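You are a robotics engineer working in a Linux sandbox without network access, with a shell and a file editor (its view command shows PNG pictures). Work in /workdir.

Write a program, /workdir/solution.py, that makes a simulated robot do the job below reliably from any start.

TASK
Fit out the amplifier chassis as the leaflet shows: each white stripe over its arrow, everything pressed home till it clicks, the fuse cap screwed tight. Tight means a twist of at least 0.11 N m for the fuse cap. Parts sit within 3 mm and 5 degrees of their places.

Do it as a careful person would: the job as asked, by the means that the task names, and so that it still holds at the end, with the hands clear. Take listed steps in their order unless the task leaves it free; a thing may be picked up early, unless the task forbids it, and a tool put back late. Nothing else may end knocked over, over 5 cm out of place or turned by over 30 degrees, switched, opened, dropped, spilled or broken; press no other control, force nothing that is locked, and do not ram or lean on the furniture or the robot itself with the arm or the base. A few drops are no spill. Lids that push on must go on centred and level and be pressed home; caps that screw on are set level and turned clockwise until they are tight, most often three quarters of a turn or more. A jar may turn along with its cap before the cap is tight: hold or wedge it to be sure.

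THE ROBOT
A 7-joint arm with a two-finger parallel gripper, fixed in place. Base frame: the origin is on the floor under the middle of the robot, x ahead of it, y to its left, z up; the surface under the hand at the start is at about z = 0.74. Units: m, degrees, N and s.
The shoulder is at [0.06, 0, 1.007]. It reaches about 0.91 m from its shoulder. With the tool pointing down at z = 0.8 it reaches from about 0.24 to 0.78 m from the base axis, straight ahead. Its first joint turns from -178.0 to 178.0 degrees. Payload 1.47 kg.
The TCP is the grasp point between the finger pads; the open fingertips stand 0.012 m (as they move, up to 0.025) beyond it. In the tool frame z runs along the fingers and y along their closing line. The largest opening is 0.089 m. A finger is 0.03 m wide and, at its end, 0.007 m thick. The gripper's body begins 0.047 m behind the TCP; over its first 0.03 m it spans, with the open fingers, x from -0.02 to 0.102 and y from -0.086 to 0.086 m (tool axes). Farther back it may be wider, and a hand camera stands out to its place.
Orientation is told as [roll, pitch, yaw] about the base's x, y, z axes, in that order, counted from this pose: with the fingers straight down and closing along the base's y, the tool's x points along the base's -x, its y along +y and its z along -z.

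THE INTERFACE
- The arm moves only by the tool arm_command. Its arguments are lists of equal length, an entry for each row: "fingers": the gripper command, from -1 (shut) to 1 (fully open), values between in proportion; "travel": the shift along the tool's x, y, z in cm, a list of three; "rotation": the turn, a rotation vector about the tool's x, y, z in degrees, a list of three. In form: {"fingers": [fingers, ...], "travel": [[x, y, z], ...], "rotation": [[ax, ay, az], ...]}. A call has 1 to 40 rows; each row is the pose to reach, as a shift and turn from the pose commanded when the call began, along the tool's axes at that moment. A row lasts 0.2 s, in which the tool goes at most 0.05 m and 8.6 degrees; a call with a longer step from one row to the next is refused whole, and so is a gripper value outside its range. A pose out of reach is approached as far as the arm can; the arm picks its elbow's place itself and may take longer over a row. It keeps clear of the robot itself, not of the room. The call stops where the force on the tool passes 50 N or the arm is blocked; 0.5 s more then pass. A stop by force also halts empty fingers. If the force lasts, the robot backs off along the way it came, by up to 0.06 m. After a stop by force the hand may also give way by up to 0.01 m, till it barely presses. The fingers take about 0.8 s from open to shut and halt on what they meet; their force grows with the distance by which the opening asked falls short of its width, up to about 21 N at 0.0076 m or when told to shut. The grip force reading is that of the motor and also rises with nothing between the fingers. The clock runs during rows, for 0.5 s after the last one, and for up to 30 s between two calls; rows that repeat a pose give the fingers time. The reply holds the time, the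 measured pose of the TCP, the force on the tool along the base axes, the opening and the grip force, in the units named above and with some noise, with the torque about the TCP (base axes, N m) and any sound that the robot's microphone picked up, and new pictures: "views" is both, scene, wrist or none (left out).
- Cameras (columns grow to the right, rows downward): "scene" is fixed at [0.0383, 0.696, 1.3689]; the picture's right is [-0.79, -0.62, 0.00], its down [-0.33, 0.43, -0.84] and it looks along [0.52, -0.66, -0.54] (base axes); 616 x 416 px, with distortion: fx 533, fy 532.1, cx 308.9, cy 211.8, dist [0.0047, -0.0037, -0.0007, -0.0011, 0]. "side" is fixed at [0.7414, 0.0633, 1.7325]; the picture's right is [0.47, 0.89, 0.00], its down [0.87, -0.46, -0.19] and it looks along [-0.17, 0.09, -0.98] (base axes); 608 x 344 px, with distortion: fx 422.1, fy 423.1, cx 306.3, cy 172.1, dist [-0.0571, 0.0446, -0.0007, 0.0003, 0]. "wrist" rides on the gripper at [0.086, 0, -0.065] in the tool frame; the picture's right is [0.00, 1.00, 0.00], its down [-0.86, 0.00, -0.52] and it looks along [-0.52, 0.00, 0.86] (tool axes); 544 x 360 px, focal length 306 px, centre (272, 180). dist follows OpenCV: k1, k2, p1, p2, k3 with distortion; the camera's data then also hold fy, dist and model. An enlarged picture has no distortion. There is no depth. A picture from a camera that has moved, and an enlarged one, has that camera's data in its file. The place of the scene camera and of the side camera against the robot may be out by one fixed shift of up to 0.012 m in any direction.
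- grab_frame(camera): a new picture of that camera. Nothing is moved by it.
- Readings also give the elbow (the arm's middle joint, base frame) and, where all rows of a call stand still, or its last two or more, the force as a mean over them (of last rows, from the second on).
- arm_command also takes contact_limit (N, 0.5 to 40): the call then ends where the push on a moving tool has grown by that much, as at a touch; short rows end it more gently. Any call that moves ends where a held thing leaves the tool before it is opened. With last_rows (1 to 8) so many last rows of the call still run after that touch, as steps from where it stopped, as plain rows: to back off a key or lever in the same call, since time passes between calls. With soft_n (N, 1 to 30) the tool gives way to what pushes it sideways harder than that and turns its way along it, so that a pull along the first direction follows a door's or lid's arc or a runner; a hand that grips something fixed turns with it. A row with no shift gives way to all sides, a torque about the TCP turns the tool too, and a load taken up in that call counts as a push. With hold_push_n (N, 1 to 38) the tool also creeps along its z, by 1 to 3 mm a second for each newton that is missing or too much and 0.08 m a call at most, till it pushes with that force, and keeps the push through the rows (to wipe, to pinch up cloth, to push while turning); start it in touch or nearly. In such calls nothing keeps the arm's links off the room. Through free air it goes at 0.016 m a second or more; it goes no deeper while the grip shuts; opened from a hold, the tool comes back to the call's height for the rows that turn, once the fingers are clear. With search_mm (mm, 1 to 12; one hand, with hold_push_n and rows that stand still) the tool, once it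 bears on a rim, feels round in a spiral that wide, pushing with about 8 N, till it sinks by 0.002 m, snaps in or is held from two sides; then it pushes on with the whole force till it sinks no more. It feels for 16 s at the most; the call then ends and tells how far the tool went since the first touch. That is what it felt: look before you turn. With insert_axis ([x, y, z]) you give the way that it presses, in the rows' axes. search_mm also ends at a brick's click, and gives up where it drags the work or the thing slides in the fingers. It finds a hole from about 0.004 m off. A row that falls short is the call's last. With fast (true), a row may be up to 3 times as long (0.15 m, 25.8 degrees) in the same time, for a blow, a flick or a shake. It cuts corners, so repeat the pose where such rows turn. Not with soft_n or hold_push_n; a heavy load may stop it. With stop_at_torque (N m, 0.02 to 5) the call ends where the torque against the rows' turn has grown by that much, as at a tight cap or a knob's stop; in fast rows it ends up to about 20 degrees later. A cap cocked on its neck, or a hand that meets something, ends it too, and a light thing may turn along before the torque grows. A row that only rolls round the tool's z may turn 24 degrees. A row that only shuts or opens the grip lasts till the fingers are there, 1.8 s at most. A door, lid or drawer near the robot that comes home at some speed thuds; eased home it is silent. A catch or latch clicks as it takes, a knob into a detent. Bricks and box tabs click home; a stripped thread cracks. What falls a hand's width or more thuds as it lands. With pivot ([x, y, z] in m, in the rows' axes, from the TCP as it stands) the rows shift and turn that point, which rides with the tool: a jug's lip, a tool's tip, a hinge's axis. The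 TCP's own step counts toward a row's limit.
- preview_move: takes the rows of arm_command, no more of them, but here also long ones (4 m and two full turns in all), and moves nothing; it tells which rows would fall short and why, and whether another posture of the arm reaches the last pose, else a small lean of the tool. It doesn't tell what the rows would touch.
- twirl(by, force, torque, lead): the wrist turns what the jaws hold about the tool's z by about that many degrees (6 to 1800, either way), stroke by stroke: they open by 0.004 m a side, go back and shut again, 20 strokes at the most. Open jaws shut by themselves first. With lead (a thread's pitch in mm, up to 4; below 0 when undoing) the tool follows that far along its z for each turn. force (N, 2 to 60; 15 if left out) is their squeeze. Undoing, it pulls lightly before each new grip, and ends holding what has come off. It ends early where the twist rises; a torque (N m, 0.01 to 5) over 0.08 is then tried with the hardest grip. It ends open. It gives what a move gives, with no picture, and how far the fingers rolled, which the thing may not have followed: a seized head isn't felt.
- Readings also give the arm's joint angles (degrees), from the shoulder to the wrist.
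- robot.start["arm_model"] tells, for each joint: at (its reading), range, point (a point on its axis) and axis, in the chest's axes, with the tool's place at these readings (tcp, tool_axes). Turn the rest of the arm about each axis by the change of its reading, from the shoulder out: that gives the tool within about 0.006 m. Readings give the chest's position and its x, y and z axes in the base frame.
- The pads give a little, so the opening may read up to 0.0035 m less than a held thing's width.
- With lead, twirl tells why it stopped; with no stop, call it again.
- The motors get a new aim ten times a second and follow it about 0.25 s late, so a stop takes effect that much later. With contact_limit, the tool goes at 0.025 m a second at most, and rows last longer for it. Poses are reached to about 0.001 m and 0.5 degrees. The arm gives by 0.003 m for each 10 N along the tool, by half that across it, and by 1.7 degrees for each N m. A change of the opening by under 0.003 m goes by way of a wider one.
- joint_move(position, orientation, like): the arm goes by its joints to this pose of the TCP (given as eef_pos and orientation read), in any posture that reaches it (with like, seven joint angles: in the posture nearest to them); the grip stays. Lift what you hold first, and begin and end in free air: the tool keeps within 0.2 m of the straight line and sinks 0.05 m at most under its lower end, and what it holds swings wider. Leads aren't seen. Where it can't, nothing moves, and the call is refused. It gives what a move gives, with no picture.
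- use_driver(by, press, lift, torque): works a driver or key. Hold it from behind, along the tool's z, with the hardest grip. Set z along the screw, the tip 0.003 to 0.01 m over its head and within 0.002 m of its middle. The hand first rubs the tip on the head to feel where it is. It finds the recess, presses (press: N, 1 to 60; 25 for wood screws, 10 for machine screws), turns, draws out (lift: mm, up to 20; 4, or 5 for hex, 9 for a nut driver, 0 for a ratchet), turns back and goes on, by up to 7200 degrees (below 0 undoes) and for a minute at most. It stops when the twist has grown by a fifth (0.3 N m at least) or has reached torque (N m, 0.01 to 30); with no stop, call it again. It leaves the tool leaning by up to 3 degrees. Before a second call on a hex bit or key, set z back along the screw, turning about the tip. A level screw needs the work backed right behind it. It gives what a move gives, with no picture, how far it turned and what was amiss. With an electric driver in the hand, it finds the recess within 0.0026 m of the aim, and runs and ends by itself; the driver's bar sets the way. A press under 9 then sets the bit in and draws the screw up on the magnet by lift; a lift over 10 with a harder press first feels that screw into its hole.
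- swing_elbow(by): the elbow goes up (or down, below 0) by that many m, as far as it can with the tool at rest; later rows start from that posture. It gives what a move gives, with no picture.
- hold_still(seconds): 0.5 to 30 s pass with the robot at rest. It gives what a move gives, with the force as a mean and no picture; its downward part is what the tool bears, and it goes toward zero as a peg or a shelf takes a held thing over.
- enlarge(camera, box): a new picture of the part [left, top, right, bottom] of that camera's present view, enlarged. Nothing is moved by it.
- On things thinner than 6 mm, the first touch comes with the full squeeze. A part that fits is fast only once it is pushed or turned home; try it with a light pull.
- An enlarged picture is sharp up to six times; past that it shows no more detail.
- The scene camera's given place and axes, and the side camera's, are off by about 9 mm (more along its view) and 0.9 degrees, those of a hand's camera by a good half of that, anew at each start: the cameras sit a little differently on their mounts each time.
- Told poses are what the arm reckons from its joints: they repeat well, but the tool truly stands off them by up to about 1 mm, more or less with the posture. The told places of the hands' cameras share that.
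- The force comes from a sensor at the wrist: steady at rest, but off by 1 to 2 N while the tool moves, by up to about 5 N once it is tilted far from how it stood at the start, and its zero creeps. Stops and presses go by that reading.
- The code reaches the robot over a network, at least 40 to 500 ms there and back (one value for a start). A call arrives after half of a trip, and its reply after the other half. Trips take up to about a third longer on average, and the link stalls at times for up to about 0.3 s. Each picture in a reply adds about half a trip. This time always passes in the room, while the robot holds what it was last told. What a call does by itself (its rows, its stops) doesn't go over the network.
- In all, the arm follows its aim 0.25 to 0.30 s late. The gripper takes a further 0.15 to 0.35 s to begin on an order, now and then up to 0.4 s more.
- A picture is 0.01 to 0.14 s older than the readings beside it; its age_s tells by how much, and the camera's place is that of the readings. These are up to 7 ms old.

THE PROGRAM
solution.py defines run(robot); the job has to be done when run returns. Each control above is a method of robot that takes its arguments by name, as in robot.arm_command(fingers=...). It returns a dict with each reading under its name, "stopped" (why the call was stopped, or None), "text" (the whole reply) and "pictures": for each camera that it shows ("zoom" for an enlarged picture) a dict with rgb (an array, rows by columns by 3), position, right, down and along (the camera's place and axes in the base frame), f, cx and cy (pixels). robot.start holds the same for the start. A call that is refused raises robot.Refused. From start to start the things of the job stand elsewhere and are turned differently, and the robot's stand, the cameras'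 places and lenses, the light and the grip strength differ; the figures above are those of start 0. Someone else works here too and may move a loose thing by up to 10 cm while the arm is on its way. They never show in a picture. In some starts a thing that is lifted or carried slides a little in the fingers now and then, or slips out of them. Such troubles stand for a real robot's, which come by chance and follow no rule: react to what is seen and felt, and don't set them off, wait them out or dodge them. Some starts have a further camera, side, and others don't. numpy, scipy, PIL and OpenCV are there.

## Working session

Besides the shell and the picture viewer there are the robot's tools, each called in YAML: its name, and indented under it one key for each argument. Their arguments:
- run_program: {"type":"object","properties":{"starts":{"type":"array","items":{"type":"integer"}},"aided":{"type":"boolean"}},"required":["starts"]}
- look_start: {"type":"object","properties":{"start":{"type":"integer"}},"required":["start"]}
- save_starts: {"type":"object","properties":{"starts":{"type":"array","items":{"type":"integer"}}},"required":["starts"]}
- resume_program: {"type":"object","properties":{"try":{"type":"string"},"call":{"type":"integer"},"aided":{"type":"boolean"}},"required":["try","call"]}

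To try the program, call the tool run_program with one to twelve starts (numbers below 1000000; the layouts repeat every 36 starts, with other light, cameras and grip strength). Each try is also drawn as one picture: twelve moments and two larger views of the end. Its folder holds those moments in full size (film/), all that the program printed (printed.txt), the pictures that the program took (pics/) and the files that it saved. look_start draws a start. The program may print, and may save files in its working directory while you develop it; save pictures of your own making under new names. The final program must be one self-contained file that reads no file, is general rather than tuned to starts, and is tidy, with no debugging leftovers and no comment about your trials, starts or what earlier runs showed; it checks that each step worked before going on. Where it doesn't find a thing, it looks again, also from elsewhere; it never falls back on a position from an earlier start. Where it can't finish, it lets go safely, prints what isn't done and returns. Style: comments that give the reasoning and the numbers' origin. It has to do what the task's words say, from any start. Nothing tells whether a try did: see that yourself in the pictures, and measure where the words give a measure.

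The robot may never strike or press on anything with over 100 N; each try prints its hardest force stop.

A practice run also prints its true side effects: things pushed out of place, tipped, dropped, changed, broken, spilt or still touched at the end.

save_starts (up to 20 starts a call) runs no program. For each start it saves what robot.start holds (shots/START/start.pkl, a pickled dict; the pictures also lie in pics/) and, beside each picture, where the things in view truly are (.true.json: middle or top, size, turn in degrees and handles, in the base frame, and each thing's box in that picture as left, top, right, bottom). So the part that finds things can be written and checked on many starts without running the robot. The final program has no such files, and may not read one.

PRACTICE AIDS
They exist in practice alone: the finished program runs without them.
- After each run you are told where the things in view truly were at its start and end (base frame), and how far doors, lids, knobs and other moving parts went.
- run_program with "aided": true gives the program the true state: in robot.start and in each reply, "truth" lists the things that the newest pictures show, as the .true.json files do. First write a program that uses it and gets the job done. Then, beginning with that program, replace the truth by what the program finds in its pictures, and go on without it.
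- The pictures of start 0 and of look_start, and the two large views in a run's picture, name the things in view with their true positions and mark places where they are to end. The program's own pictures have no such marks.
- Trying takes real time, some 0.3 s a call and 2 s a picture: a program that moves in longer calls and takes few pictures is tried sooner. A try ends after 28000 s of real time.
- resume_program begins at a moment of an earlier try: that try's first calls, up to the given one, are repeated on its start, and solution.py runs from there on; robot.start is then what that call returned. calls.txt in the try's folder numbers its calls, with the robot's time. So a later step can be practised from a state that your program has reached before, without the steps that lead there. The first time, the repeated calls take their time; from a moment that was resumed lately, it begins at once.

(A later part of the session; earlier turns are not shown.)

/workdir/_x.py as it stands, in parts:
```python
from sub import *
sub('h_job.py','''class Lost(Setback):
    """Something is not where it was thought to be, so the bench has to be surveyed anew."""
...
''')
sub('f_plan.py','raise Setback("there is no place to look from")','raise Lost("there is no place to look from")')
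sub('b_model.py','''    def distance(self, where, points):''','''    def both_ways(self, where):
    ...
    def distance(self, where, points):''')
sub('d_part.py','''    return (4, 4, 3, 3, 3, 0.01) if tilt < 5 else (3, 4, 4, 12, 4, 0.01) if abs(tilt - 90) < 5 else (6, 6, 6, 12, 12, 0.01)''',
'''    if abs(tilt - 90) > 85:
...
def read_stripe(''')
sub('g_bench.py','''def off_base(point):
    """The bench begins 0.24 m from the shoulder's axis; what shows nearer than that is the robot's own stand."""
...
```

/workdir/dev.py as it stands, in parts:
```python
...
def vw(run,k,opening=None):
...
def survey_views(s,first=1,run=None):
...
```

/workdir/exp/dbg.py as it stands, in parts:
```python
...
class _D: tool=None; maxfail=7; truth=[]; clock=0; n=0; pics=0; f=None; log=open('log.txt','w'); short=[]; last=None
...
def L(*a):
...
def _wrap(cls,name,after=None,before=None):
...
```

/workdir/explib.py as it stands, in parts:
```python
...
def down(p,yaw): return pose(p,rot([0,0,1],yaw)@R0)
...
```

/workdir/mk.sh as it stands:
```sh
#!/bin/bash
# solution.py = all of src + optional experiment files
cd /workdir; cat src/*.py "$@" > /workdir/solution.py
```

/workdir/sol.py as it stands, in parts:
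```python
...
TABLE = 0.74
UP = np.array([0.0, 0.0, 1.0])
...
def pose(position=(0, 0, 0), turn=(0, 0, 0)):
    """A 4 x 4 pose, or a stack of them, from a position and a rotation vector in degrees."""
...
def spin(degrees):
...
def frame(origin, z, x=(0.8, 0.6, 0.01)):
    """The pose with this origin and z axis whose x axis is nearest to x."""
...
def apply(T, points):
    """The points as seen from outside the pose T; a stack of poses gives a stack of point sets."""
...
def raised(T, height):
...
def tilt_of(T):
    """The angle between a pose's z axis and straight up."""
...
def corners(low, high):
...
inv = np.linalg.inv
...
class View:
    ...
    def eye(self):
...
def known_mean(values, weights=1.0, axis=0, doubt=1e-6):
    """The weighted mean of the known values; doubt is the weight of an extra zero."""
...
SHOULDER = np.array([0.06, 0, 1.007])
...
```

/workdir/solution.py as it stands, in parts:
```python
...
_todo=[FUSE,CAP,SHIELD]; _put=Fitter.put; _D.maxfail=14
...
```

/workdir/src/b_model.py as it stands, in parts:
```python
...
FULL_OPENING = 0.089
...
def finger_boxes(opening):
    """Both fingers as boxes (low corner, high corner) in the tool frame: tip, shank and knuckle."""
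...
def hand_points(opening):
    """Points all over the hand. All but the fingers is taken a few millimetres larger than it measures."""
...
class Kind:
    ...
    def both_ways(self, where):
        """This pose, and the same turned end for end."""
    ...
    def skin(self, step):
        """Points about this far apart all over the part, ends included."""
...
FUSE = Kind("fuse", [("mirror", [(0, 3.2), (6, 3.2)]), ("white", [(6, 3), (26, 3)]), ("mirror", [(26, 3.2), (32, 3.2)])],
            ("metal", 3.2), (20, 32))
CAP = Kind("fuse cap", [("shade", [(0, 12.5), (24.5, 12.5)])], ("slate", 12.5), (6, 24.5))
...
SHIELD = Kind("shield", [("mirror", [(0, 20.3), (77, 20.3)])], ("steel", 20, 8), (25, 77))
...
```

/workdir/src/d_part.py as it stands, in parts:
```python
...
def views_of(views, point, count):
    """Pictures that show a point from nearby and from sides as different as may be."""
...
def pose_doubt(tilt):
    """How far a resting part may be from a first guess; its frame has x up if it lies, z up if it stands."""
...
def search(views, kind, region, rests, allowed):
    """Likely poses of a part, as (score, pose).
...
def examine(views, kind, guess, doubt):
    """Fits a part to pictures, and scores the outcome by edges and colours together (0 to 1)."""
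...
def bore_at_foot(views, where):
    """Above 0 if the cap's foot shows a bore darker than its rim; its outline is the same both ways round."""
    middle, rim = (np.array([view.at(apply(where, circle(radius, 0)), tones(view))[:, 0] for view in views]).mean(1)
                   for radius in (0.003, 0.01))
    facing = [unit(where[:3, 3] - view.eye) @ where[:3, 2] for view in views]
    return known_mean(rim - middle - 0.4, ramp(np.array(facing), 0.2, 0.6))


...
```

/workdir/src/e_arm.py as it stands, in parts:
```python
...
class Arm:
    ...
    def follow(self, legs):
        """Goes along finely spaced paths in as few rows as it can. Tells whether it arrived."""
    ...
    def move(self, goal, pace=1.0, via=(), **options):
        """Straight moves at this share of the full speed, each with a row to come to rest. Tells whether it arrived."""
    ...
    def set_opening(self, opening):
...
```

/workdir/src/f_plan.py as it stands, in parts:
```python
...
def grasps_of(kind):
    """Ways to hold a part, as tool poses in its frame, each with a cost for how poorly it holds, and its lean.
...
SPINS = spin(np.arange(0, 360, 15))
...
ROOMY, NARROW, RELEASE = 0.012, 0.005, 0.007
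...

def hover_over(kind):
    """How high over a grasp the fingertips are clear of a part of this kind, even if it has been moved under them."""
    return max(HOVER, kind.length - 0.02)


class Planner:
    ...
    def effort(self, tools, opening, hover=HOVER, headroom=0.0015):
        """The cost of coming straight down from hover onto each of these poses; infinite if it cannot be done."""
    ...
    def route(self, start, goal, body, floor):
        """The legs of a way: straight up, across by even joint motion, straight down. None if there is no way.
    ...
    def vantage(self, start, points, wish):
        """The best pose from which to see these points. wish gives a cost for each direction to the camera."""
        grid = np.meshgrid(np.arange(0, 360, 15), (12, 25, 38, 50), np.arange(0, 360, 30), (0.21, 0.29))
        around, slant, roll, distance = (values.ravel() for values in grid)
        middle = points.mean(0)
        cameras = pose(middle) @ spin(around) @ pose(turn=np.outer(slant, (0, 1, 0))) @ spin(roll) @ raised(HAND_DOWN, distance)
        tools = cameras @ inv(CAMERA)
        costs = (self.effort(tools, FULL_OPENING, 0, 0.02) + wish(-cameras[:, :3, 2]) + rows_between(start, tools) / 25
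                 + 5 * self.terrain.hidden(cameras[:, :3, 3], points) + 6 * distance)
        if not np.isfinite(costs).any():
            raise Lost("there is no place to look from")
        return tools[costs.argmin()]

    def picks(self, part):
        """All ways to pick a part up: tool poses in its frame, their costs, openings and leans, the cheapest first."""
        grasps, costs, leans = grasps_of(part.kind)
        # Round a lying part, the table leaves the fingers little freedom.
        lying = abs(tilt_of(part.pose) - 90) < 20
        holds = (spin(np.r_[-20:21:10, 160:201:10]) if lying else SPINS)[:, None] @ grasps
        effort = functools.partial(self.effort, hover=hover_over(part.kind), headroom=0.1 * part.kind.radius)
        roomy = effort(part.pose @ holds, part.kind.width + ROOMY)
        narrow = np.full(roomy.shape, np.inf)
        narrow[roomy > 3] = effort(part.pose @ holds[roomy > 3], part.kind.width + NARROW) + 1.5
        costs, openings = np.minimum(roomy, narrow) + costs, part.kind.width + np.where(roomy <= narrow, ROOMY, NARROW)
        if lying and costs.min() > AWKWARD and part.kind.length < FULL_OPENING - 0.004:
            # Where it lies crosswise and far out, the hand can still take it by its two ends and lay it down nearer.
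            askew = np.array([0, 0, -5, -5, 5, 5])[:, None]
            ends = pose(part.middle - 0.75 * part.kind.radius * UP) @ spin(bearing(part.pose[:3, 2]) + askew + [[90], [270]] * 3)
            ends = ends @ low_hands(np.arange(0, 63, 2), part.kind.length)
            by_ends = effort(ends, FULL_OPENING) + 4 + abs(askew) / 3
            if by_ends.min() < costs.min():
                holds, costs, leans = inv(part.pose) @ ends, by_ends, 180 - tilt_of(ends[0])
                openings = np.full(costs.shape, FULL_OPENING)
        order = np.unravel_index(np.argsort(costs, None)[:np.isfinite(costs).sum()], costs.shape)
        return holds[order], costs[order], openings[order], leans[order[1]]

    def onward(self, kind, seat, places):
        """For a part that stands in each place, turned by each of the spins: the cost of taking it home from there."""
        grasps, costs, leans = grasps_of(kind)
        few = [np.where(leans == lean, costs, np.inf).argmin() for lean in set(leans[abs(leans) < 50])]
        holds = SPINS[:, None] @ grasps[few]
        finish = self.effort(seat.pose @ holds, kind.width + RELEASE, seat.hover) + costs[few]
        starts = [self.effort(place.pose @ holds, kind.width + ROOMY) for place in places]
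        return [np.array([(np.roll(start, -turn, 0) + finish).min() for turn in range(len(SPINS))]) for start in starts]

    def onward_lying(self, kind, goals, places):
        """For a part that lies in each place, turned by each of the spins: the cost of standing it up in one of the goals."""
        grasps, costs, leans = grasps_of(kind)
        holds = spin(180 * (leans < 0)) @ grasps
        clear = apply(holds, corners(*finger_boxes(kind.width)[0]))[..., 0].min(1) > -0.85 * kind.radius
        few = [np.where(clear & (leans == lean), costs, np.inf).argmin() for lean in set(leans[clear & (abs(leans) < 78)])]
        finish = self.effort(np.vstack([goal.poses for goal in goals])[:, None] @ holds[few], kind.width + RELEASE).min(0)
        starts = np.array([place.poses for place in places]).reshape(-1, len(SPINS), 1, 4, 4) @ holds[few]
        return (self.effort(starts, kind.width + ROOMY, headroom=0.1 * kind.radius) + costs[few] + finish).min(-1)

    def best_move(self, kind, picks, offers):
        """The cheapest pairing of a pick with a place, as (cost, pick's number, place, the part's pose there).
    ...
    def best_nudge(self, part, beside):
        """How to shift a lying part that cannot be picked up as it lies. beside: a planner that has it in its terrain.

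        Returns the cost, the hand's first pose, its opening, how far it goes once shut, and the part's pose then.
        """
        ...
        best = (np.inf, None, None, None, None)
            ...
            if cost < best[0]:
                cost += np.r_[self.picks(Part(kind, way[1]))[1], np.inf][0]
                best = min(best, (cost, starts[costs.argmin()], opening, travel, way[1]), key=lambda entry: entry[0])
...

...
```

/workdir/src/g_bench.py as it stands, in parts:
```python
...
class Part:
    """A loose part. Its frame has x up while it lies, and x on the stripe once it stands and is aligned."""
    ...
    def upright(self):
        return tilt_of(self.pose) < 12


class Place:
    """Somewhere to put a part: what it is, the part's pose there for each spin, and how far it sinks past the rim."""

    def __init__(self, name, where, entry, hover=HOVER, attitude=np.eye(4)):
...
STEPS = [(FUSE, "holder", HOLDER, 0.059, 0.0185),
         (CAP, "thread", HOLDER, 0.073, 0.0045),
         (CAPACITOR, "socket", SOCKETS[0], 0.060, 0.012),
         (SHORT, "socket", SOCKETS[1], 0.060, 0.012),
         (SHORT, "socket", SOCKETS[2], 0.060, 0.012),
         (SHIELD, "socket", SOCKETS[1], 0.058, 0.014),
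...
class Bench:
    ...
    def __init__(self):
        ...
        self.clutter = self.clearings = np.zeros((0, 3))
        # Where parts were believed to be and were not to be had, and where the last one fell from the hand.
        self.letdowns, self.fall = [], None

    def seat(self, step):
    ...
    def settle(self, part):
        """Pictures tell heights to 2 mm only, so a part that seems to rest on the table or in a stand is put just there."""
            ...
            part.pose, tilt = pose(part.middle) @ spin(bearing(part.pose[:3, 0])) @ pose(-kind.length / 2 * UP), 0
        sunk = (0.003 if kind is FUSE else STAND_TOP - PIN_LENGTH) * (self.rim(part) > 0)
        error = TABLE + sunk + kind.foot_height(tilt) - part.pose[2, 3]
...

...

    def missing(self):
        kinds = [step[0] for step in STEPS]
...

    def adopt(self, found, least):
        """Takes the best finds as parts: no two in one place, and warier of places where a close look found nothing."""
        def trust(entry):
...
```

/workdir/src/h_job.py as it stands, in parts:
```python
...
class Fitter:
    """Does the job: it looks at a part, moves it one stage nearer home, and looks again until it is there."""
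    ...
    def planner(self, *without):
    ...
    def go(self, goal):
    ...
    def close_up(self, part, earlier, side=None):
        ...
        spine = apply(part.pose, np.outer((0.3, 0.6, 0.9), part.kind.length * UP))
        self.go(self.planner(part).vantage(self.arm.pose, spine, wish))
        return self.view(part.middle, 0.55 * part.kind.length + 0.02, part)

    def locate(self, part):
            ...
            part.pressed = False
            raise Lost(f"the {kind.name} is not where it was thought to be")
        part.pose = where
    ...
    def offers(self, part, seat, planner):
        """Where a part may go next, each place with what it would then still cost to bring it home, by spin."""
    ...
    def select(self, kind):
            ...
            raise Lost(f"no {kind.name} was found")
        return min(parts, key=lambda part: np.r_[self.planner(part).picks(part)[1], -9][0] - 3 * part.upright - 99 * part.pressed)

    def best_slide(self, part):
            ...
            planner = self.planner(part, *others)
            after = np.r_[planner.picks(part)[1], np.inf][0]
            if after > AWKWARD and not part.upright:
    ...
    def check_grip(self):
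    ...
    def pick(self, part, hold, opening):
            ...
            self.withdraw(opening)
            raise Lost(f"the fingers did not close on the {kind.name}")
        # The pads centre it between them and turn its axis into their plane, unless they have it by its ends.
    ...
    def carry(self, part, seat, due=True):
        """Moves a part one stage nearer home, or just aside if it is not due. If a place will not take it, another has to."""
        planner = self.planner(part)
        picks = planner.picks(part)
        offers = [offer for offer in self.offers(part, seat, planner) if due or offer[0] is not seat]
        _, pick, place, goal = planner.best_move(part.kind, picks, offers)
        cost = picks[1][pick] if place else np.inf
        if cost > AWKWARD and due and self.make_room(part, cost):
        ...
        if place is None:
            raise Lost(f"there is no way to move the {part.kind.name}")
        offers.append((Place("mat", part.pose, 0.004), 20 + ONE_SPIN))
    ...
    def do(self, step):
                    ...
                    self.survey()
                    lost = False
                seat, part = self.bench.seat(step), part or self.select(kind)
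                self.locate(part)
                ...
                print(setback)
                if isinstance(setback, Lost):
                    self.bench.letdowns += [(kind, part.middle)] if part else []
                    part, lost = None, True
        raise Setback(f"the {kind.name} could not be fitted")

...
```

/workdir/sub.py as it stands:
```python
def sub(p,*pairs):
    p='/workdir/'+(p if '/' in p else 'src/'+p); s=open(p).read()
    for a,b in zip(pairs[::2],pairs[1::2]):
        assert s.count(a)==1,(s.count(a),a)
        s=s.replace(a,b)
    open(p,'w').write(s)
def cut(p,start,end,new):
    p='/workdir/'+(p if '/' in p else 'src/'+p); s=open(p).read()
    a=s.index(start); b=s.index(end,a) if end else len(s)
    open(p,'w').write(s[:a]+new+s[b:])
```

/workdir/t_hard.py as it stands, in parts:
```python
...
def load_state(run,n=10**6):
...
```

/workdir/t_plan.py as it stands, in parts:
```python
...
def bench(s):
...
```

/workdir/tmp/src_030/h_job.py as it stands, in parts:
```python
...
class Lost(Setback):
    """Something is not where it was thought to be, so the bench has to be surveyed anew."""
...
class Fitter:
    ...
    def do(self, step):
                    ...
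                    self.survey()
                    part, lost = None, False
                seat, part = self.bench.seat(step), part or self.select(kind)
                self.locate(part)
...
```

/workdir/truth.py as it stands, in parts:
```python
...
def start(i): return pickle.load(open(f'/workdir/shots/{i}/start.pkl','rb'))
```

```bash
cd /workdir && ./px <<'E'
from sub import *
sub('h_job.py','''                if isinstance(setback, Lost):
                    self.bench.letdowns += [(kind, part.middle)] if part else []
                    part, lost = None, True
''','''                lost |= isinstance(setback, Lost)
''','''                    lost = False
                seat''','''                    part, lost = None, False
                seat''',
'''        self.go(self.planner(part).vantage(self.arm.pose, spine, wish))
''','''        vantage = self.planner(part).vantage(self.arm.pose, spine, wish)
        if vantage is None:
            raise self.bench.letdown(part, "cannot be seen from anywhere")
        self.go(vantage)
''',
'''            raise Lost(f"the {kind.name} is not where it was thought to be")''','''            raise self.bench.letdown(part, "is not where it was thought to be")''',
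'''            raise Lost(f"the fingers did not close on the {kind.name}")''','''            raise self.bench.letdown(part, "was not between the fingers")''',
'''            raise Lost(f"there is no way to move the {part.kind.name}")''','''            raise self.bench.letdown(part, "cannot be moved in any way")''')
sub('f_plan.py','''        if not np.isfinite(costs).any():
            raise Lost("there is no place to look from")
        return tools[costs.argmin()]''','''        return tools[costs.argmin()] if np.isfinite(costs).any() else None''',
'''The best pose from which to see these points. wish''','''The best pose from which to see these points, or None. wish''')
sub('g_bench.py','''    def missing(self):''','''    def letdown(self, part, news):
        """Notes that a part was not to be had where it was believed to be, and gives the setback that says so."""
        self.letdowns.append((part.kind, part.middle))
        return Lost(f"the {part.kind.name} {news}")

    def missing(self):''','''        # Where parts were believed to be and were not to be had, and where the last one fell from the hand.
''','''        # The places of false finds, and where a part last fell from the hand.
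''','''and warier of places where a close look found nothing."""''','''and warier of places where there was a letdown."""''')
E
./px <<'E'
from dev import *
out=[]
for d in sorted(glob.glob('runs/02[024]_*')):
    run=os.path.basename(d); L=open(d+'/log.txt').read()
    m=re.search(r' p(\d+) locate fuse cap.*\[ *(\S+) +(\S+) +(\S+)\]',L)
    if not m: continue
    k=int(m[1]); c=np.array([float(x) for x in m.groups()[1:]])/1e3
    V=[vw(run,j,FULL_OPENING) for j in (k-1,k)]
    out.append(bore_at_foot(V,CAP.both_ways(pose(c-CAP.length/2*UP))[1])+.4)
print(np.sort(out).round(2))
V,st=survey_views(757,70,'030_start757'); pt=np.array((.515,-.053,.81)); V=views_of(V,pt,4)
sc,w=examine(V,CAP,pose(pt*(1,1,0)+.795*UP),pose_doubt(0)); print(sc,w[:3,3],[bore_at_foot([v],CAP.both_ways(w)[1])+.4 for v in V])
from t_hard import *
f=load_state('030_start757'); b=f.bench
b.parts=[p for p in b.parts if p.kind not in (CAP,FUSE)]; p=Part(CAP,CAP.both_ways(w)[1]); b.parts.append(p)
pl=f.planner(p); pk=pl.picks(p); print(pk[1][:5],pk[3][:5]); r=pl.best_move(CAP,pk,f.offers(p,b.seat(STEPS[1]),pl)); print(r[0],r[2] and r[2].name)
E
```

```text
[-0.09 -0.06 -0.03 -0.03 -0.02 -0.01 -0.01 -0.01 -0.01 -0.01 -0.01 -0.01 -0.   -0.   -0.   -0.   -0.   -0.   -0.   -0.   -0.   -0.    0.    0.    0.    0.    0.    0.  ]
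0.5195199180197179 [ 0.5169 -0.0535  0.7953] [np.float64(1.6419270970774198), np.float64(2.0919442185095782), np.float64(1.7309614461763103), np.float64(0.9155409187471062)]
[] []
inf None
```

```bash
cd /workdir && ./px <<'E'
from sub import *
sub('f_plan.py','''        grasps, costs, leans = grasps_of(part.kind)
        # Round a lying''','''        grasps, costs, leans = grasps_of(part.kind)
        if tilt_of(part.pose) > 135 and not part.kind.keyed:
            # A plain cylinder that stands on its head is taken by its foot.
            grasps = part.kind.both_ways(np.eye(4))[1] @ grasps
        # Round a lying''')
sub('d_part.py','''    return known_mean(rim - middle - 0.4,''','''    # The bore was measured to be darker by 0.9 and more, the middle of the flat top by 0.1 at the most.
    return known_mean(rim - middle - 0.45,''')
E
./px <<'E'
from t_hard import *
f=load_state('030_start757'); b=f.bench
b.parts=[p for p in b.parts if p.kind not in (CAP,FUSE)]
for name,kind,P,st in (('cap head',CAP,CAP.both_ways(pose((0.5169,-0.0535,0.7953)))[1],1),('cap lying',CAP,frame(b.clearings[len(b.clearings)//2]+.0125*UP,(1,1,0),UP),1),('fuse lying',FUSE,frame(b.clearings[len(b.clearings)//2]+.0032*UP,(1,1,0),UP),0),('fuse lying',FUSE,frame(b.clearings[len(b.clearings)//2]+.0032*UP,(-1,0,0),UP),0),('fuse lying',FUSE,frame(b.clearings[len(b.clearings)//2]+.0032*UP,(1,0,0),UP),0),('shield lying',SHIELD,frame(b.clearings[len(b.clearings)//2]+.0203*UP,(1,1,0),UP),5)):
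    p=Part(kind,P); b.parts.append(p)
    pl=f.planner(p); pk=pl.picks(p); r=pl.best_move(kind,pk,f.offers(p,b.seat(STEPS[st]),pl)); print(name,p.middle,pk[1][:2],pk[3][:2],r[0],r[2] and (r[2].name,tilt_of(r[3]),pk[3][r[1]])); b.parts.remove(p)
E
```

```text
cap head [ 0.5169 -0.0535  0.8075] [2.0867 2.1195] [-35   0] inf None
cap lying [ 0.699  -0.0474  0.7525] [1.3649 1.7462] [110  90] 8.569772150131882 ('thread', np.float64(0.0), np.int64(75))
fuse lying [ 0.7017 -0.0448  0.7432] [4.0464 4.2647] [110 -75] inf None
fuse lying [ 0.6744 -0.0561  0.7432] [3.2681 4.0348] [-75 -75] inf None
fuse lying [ 0.7064 -0.0561  0.7432] [5.5464 6.3944] [110 130] inf None
shield lying [ 0.7176 -0.0288  0.7603] [2.0418 2.0834] [ 110 -110] 5.725540470882261 ('socket', np.float64(8.537736462515939e-07), np.int64(-65))
```

```bash
cd /workdir && ./px <<'E'
from t_hard import *
f=load_state('030_start757'); b=f.bench
b.parts=[p for p in b.parts if p.kind not in (CAP,FUSE)]
g,c,l=grasps_of(FUSE); print({int(k):int((l==k).sum()) for k in set(l)})
p=Part(FUSE,frame(b.clearings[len(b.clearings)//2]+.0032*UP,(-1,0,0),UP)); b.parts.append(p)
pl=f.planner(p); pk=pl.picks(p); print({int(k):round(pk[1][pk[3]==k].min(),1) for k in set(pk[3])})
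seat=b.seat(STEPS[0]); e=pl.effort(seat.poses[:,None]@g,FUSE.width+RELEASE).min(0); print({int(k):round(e[l==k].min(),1) for k in set(l)})
E
```

```text
{0: 3, 130: 5, 7: 2, 15: 2, -110: 6, 25: 2, 35: 6, -90: 3, 45: 6, -75: 6, 55: 7, -65: 7, 65: 7, -55: 7, 75: 6, -45: 6, 90: 3, -35: 6, -25: 2, 110: 6, -15: 2, -7: 2, -130: 5}
{-75: np.float64(3.3), -65: np.float64(6.7)}
{0: np.float64(0.0), 130: np.float64(inf), 7: np.float64(0.0), 15: np.float64(0.1), -110: np.float64(inf), 25: np.float64(0.2), 35: np.float64(0.5), -90: np.float64(inf), 45: np.float64(0.7), -75: np.float64(inf), 55: np.float64(1.2), -65: np.float64(1.4), 65: np.float64(1.6), -55: np.float64(1.0), 75: np.float64(2.7), -45: np.float64(0.7), 90: np.float64(inf), -35: np.float64(0.4), -25: np.float64(0.2), 110: np.float64(inf), -15: np.float64(0.1), -7: np.float64(0.0), -130: np.float64(inf)}
```

```bash
cd /workdir && ./px <<'E'
from sub import *
sub('f_plan.py','''        if tilt_of(part.pose) > 135 and not part.kind.keyed:
            # A plain cylinder that stands on its head is taken by its foot.
            grasps = part.kind.both_ways(np.eye(4))[1] @ grasps
        # Round a lying part, the table leaves the fingers little freedom.
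        lying = abs(tilt_of(part.pose) - 90) < 20
        holds = (spin(np.r_[-20:21:10, 160:201:10]) if lying else SPINS)[:, None] @ grasps
''','''        # Round a lying part, the table leaves the fingers little freedom.
        lying = abs(tilt_of(part.pose) - 90) < 20
        holds = (spin(np.r_[-20:21:10, 160:201:10]) if lying else SPINS)[:, None] @ grasps
        if tilt_of(part.pose) > 135 and not part.kind.keyed:
            # A plain cylinder that stands on its head is taken by its foot, in such a way that it can be laid down.
            holds = spin([0, 180])[:, None] @ part.kind.both_ways(np.eye(4))[1] @ grasps
''')
E
./px <<'E'
from t_hard import *
f=load_state('030_start757'); b=f.bench
b.parts=[p for p in b.parts if p.kind not in (CAP,FUSE)]
for name,kind,P,st in (('cap head',CAP,CAP.both_ways(pose((0.5169,-0.0535,0.7953)))[1],1),('cap head',CAP,CAP.both_ways(pose(b.clearings[len(b.clearings)//2]))[1],1),('shield head',SHIELD,SHIELD.both_ways(pose(b.clearings[len(b.clearings)//2]))[1],5)):
    p=Part(kind,P); b.parts.append(p)
    pl=f.planner(p); pk=pl.picks(p); r=pl.best_move(kind,pk,f.offers(p,b.seat(STEPS[st]),pl)); print(name,p.middle,pk[1][:2],pk[3][:2],r[0],r[2] and (r[2].name,tilt_of(r[3]),pk[3][r[1]])); b.parts.remove(p)
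E
cat > exp/drop.py <<'E'

# development only: let go of one part on the way, to exercise the recovery
_put=Fitter.put; _D.maxfail=6; _fs=Fitter.first_survey; _todo=[]; _r2=run
def run(robot):
    h=int(abs(robot.start['eef_pos'][0])*1e4+abs(robot.start['eef_pos'][1])*1e4+.5); _D.h=h
    k=(FUSE,CAP,SHIELD)[h%3]; _todo.append(k)
    STEPS[:]={FUSE:STEPS[:1],CAP:STEPS[:2],SHIELD:[STEPS[0],STEPS[5]]}[k]
    _r2(robot)
def _drop(f,place,goal):
    k=f.held.kind
    if k in _todo:
        _todo.remove(k); mode=_D.h//3%3
        a=f.arm; g=raised(goal@inv(f.grip),place.hover)
        legs=f.planner().route(a.pose,g,np.vstack([hand_points(a.width),apply(f.grip,k.skin(.008))]),TABLE)
        a.follow(legs[:1]+[legs[1][:(60,130,230)[mode]]]); a.move(a.pose@pose(turn=(6,8,0)))
        L('DROP',k.name,mode,(a.pose[:3,3]*1e3).round()); a.set_opening(k.width+.03); w=a.pose; a.move(raised(a.pose,.06)); a.set_opening(0); f.check_grip()
    return _put(f,place,goal)
Fitter.put=_drop
def _tr(b,r,views): L('   believed',[(p.kind.name,int(tilt_of(p.pose)),(p.middle*1e3).round().tolist()) for p in b.parts if p.kind in (FUSE,CAP,SHIELD) and not p.fitted])
_wrap(Bench,'take_stock',_tr)
E
./mk.sh exp/dbg.py exp/drop.py; python -c "import solution" ; ./px <<'E'
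import truth
for s in range(36):
    try: e=truth.start(s)['eef_pos']
    except Exception as x: continue
    h=int(abs(e[0])*1e4+abs(e[1])*1e4+.5); print(s,'FCS'[h%3],h//3%3,end='; ')
E
```

```text
cap head [ 0.5169 -0.0535  0.8075] [2.0867 2.6147] [-35 -45] 18.638768257041633 ('mat', np.float64(90.0), np.int64(-45))
cap head [ 0.6904 -0.0561  0.7522] [0.8592 1.3811] [15 25] inf None
shield head [ 0.6904 -0.0561  0.7785] [0.4802 0.5272] [7 0] inf None
0 S 1; 1 C 0; 2 F 1; 3 F 0; 4 S 1; 5 S 1; 6 S 0; 7 S 0; 8 C 2; 9 F 2; 10 F 0; 11 F 1; 12 C 2; 13 C 1; 14 F 0; 15 F 2; 16 C 0; 17 S 1; 18 S 2; 19 S 1; 20 S 0; 21 F 2; 22 C 2; 23 F 2; 24 S 0; 25 C 1; 26 C 0; 27 F 2; 28 S 2; 29 S 0; 30 F 1; 31 F 0; 32 C 1; 33 F 1; 34 S 0; 35 F 2; 
```

```bash
cd /workdir && ./px <<'E'
from sub import *
sub('g_bench.py','''        sunk = (0.003 if kind is FUSE''','''        if tilt > 135:
            # It will be laid down with its x up, and the hand comes most easily from the robot's side.
            part.pose = frame(part.pose[:3, 3], part.pose[:3, 2], SHOULDER - part.middle)
        sunk = (0.003 if kind is FUSE''')
E
./px <<'E'
from t_hard import *
f=load_state('030_start757'); b=f.bench
b.parts=[p for p in b.parts if p.kind not in (CAP,FUSE)]
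for name,kind,P,st in (('cap head',CAP,CAP.both_ways(pose((0.5169,-0.0535,0.7953)))[1],1),('cap head',CAP,CAP.both_ways(pose(b.clearings[len(b.clearings)//2]))[1],1),('shield head',SHIELD,SHIELD.both_ways(pose(b.clearings[len(b.clearings)//2]))[1],5)):
    p=Part(kind,P); b.parts.append(p); b.settle(p)
    pl=f.planner(p); pk=pl.picks(p); r=pl.best_move(kind,pk,f.offers(p,b.seat(STEPS[st]),pl)); print(name,p.middle,pk[1][:2],pk[3][:2],r[0],r[2] and (r[2].name,tilt_of(r[3]),pk[3][r[1]])); b.parts.remove(p)
E
./mk.sh exp/dbg.py exp/drop.py
```

```text
cap head [ 0.5169 -0.0535  0.8075] [2.7071 2.9867] [  0 -35] inf None
cap head [ 0.6904 -0.0561  0.7522] [0.8592 1.4372] [15 25] inf None
shield head [ 0.6904 -0.0561  0.7785] [0.4802 0.5272] [7 0] 15.913244029430242 ('mat', np.float64(90.0), np.int64(55))
```

```bash
cd /workdir && ./px <<'E'
from sub import *
sub('f_plan.py','''            holds = spin([0, 180])[:, None] @ part.kind.both_ways(np.eye(4))[1] @ grasps
''','''            holds = (spin(180 * (leans > 0)) @ part.kind.both_ways(np.eye(4))[1] @ grasps)[None]
            costs = np.where(off_the_table(part.kind, holds[0]), costs, np.inf)
''','''        clear = apply(holds, corners(*finger_boxes(kind.width)[0]))[..., 0].min(1) > -0.85 * kind.radius
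''','''        clear = off_the_table(kind, holds)
''','''def hover_over(kind):''','''def off_the_table(kind, holds):
    """Which of these holds keep the fingertips off the table when the part lies on it with its x up."""
    return apply(holds, corners(*finger_boxes(kind.width)[0]))[..., 0].min(1) > -0.85 * kind.radius


def hover_over(kind):''')
E
./px <<'E'
from t_hard import *
f=load_state('030_start757'); b=f.bench
b.parts=[p for p in b.parts if p.kind not in (CAP,FUSE)]
for name,kind,P,st in (('cap head',CAP,CAP.both_ways(pose((0.5169,-0.0535,0.7953)))[1],1),('cap head',CAP,CAP.both_ways(pose(b.clearings[len(b.clearings)//2]))[1],1),('cap head',CAP,CAP.both_ways(pose(b.clearings[len(b.clearings)//5]))[1],1),('shield head',SHIELD,SHIELD.both_ways(pose(b.clearings[len(b.clearings)//2]))[1],5)):
    p=Part(kind,P); b.parts.append(p); b.settle(p)
    pl=f.planner(p); pk=pl.picks(p); r=pl.best_move(kind,pk,f.offers(p,b.seat(STEPS[st]),pl)); print(name,p.middle,pk[1][:2],pk[3][:2],r[0],r[2] and (r[2].name,tilt_of(r[3]),pk[3][r[1]])); b.parts.remove(p)
E
./mk.sh exp/dbg.py exp/drop.py
```

```text
cap head [ 0.5169 -0.0535  0.8075] [2.9867 3.0233] [-35 -35] inf None
cap head [ 0.6904 -0.0561  0.7522] [] [] inf None
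cap head [ 0.7104 -0.3601  0.7522] [] [] inf None
shield head [ 0.6904 -0.0561  0.7785] [0.5272 0.8728] [0 0] inf None
```

```bash
cd /workdir && sed -i 's/holds = (spin(180 \* (leans > 0))/holds = (spin(180 * (leans < 0))/' src/f_plan.py && ./px <<'E'
from t_hard import *
f=load_state('030_start757'); b=f.bench
b.parts=[p for p in b.parts if p.kind not in (CAP,FUSE)]
for name,kind,P,st in (('cap head',CAP,CAP.both_ways(pose((0.5169,-0.0535,0.7953)))[1],1),('cap head',CAP,CAP.both_ways(pose(b.clearings[len(b.clearings)//2]))[1],1),('cap head',CAP,CAP.both_ways(pose(b.clearings[len(b.clearings)//5]))[1],1),('shield head',SHIELD,SHIELD.both_ways(pose(b.clearings[len(b.clearings)//2]))[1],5)):
    p=Part(kind,P); b.parts.append(p); b.settle(p)
    pl=f.planner(p); pk=pl.picks(p); r=pl.best_move(kind,pk,f.offers(p,b.seat(STEPS[st]),pl)); print(name,p.middle,pk[1][:2],pk[3][:2],r[0],r[2] and (r[2].name,tilt_of(r[3]),pk[3][r[1]])); b.parts.remove(p)
E
./mk.sh exp/dbg.py exp/drop.py
```

```text
cap head [ 0.5169 -0.0535  0.8075] [] [] inf None
cap head [ 0.6904 -0.0561  0.7522] [] [] inf None
cap head [ 0.7104 -0.3601  0.7522] [] [] inf None
shield head [ 0.6904 -0.0561  0.7785] [0.5272 0.8728] [0 0] 15.913244029430242 ('mat', np.float64(90.0), np.int64(55))
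```

```bash
cd /workdir && ./px <<'E'
from t_hard import *
f=load_state('030_start757'); b=f.bench
b.parts=[p for p in b.parts if p.kind not in (CAP,FUSE)]
g,c,l=grasps_of(CAP); H=spin(180*(l<0))@CAP.both_ways(np.eye(4))[1]@g; ok=off_the_table(CAP,H)
print({int(k):(int((l==k).sum()),int(ok[l==k].sum())) for k in sorted(set(l))})
for pt in b.clearings[[len(b.clearings)//5,len(b.clearings)//2,-100,300]]:
    p=Part(CAP,CAP.both_ways(pose(pt))[1]); b.settle(p); pl=f.planner()
    e=pl.effort(p.pose@H,CAP.width+ROOMY); print(pt,p.pose[:3,0],{int(k):round(float(e[(l==k)&ok].min()),1) for k in sorted(set(l[ok]))})
E
```

```text
{-130: (9, 7), -110: (10, 7), -90: (7, 3), -75: (7, 4), -65: (9, 6), -55: (11, 8), -45: (9, 7), -35: (9, 6), -25: (3, 0), -15: (3, 0), -7: (3, 0), 0: (4, 0), 7: (3, 0), 15: (3, 0), 25: (3, 0), 35: (9, 6), 45: (9, 7), 55: (11, 8), 65: (9, 6), 75: (7, 4), 90: (7, 3), 110: (10, 7), 130: (9, 7)}
[ 0.7104 -0.3601  0.74  ] [-0.8749  0.4844 -0.    ] {-130: inf, -110: inf, -90: inf, -75: inf, -65: inf, -55: inf, -45: inf, -35: inf, 35: inf, 45: inf, 55: inf, 65: inf, 75: inf, 90: inf, 110: inf, 130: inf}
[ 0.6904 -0.0561  0.74  ] [-0.9961  0.0886 -0.    ] {-130: inf, -110: inf, -90: inf, -75: inf, -65: inf, -55: inf, -45: inf, -35: inf, 35: inf, 45: inf, 55: inf, 65: inf, 75: inf, 90: inf, 110: inf, 130: inf}
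[0.9464 0.2319 0.74  ] [-0.9674 -0.2531  0.    ] {-130: inf, -110: inf, -90: inf, -75: inf, -65: inf, -55: inf, -45: inf, -35: inf, 35: inf, 45: inf, 55: inf, 65: inf, 75: inf, 90: inf, 110: inf, 130: inf}
[ 0.7104 -0.3801  0.74  ] [-0.8634  0.5045 -0.    ] {-130: inf, -110: inf, -90: inf, -75: inf, -65: inf, -55: inf, -45: inf, -35: inf, 35: 2.9, 45: inf, 55: inf, 65: inf, 75: inf, 90: inf, 110: inf, 130: inf}
```

```bash
cd /workdir && ./px <<'E'
from t_hard import *
g,c,l=grasps_of(CAP); H=spin(180*(l<0))@g; P=apply(H,corners(*finger_boxes(CAP.width)[0]))
for k in (35,45,55): print(k,[(round(p[:,0].min()*1e3,1),round(p[:,2].min()*1e3,1),round(cc,1)) for p,cc in zip(P[l==k].tolist() and P[l==k],c[l==k])])
E
```

```text
35 [(np.float64(-22.3), np.float64(3.8), np.float64(0.5)), (np.float64(-22.3), np.float64(7.8), np.float64(1.1)), (np.float64(-22.3), np.float64(11.8), np.float64(2.0)), (np.float64(-10.0), np.float64(-2.0), np.float64(1.2)), (np.float64(-10.0), np.float64(2.0), np.float64(2.2)), (np.float64(-10.0), np.float64(6.0), np.float64(3.3)), (np.float64(-4.4), np.float64(-5.0), np.float64(3.3)), (np.float64(-4.4), np.float64(-1.0), np.float64(3.3)), (np.float64(-4.4), np.float64(3.0), np.float64(4.3))]
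45 [(np.float64(-22.6), np.float64(7.5), np.float64(0.5)), (np.float64(-22.6), np.float64(11.5), np.float64(1.3)), (np.float64(-10.0), np.float64(-4.5), np.float64(1.0)), (np.float64(-10.0), np.float64(-0.5), np.float64(1.8)), (np.float64(-10.0), np.float64(3.5), np.float64(2.9)), (np.float64(-10.0), np.float64(7.5), np.float64(4.0)), (np.float64(-4.4), np.float64(-8.5), np.float64(3.3)), (np.float64(-4.4), np.float64(-4.5), np.float64(3.4)), (np.float64(-4.4), np.float64(-0.5), np.float64(4.1))]
55 [(np.float64(-22.3), np.float64(3.8), np.float64(0.5)), (np.float64(-22.3), np.float64(7.8), np.float64(1.0)), (np.float64(-22.3), np.float64(11.8), np.float64(1.9)), (np.float64(-10.0), np.float64(-2.3), np.float64(1.1)), (np.float64(-10.0), np.float64(1.7), np.float64(2.2)), (np.float64(-10.0), np.float64(5.7), np.float64(3.3)), (np.float64(-10.0), np.float64(9.7), np.float64(4.2)), (np.float64(-4.4), np.float64(-11.3), np.float64(3.1)), (np.float64(-4.4), np.float64(-7.3), np.float64(3.2)), (np.float64(-4.4), np.float64(-3.3), np.float64(3.7)), (np.float64(-4.4), np.float64(0.7), np.float64(4.8))]
```

```bash
cd /workdir && ./px <<'E'
from sub import *
sub('g_bench.py','''        if tilt > 135:
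            # It will be laid down with its x up, and the hand comes most easily from the robot's side.
            part.pose = frame(part.pose[:3, 3], part.pose[:3, 2], SHOULDER - part.middle)
''','','''        return tilt_of(self.pose) < 12
''','''        return tilt_of(self.pose) < 12

    @property
    def on_its_head(self):
        return tilt_of(self.pose) > 135 and not self.kind.keyed
''')
sub('f_plan.py','''        if tilt_of(part.pose) > 135 and not part.kind.keyed:
            # A plain cylinder that stands on its head is taken by its foot, in such a way that it can be laid down.''','''        if part.on_its_head:
            # It is taken by its foot and from the side of its x, so that it can be laid down.''',
'''    def onward(self, kind''','''    def pick_cost(self, part):
        return min(self.picks(part)[1], default=np.inf)

    def onward(self, kind''',
'''cost += np.r_[self.picks(Part(kind, way[1]))[1], np.inf][0]''','''cost += self.pick_cost(Part(kind, way[1]))''')
sub('h_job.py','''            after = np.r_[planner.picks(part)[1], np.inf][0]''','''            after = planner.pick_cost(part)''',
'''        planner = self.planner(part)
        picks = planner.picks(part)
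''','''        planner = self.planner(part)
        if part.on_its_head:
            part.pose = min(part.pose @ SPINS, key=lambda way: planner.pick_cost(Part(part.kind, way)))
        picks = planner.picks(part)
''',
'''        return min(parts, key=lambda part: np.r_[self.planner(part).picks(part)[1], -9][0] - 3 * part.upright - 99 * part.pressed)''',
'''        costs = np.nan_to_num([self.planner(part).pick_cost(part) for part in parts], posinf=-9)
        return parts[np.argmin(costs - [3 * part.upright + 99 * part.pressed for part in parts])]''')
E
./px <<'E'
from t_hard import *
f=load_state('030_start757'); b=f.bench
b.parts=[p for p in b.parts if p.kind not in (CAP,FUSE)]
for name,kind,P,st in (('cap head',CAP,CAP.both_ways(pose((0.5169,-0.0535,0.7953)))[1],1),('cap head',CAP,CAP.both_ways(pose(b.clearings[len(b.clearings)//2]))[1],1),('cap head',CAP,CAP.both_ways(pose(b.clearings[len(b.clearings)//5]))[1],1),('shield head',SHIELD,SHIELD.both_ways(pose(b.clearings[len(b.clearings)//2]))[1],5)):
    p=Part(kind,P); b.parts.append(p); b.settle(p)
    pl=f.planner(p); p.pose=min(p.pose @ SPINS, key=lambda way: pl.pick_cost(Part(p.kind, way)))
    pk=pl.picks(p); r=pl.best_move(kind,pk,f.offers(p,b.seat(STEPS[st]),pl)); print(name,p.middle,pk[1][:2],pk[3][:2],r[0],r[2] and (r[2].name,tilt_of(r[3]),pk[3][r[1]])); b.parts.remove(p)
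E
./mk.sh exp/dbg.py exp/drop.py
```

```text
cap head [ 0.5169 -0.0535  0.8075] [4.0786 4.2106] [-35 -45] 18.638768257041633 ('mat', np.float64(90.0), np.int64(-45))
cap head [ 0.6904 -0.0561  0.7522] [2.5786 2.8653] [-35  35] 17.818133120118326 ('mat', np.float64(90.0), np.int64(-35))
cap head [ 0.7104 -0.3601  0.7522] [2.5786 2.5786] [-35  35] 17.301716099776275 ('mat', np.float64(90.0), np.int64(55))
shield head [ 0.6904 -0.0561  0.7785] [0.164  0.2184] [0 0] 13.737770008772735 ('mat', np.float64(90.0), np.int64(-55))
```

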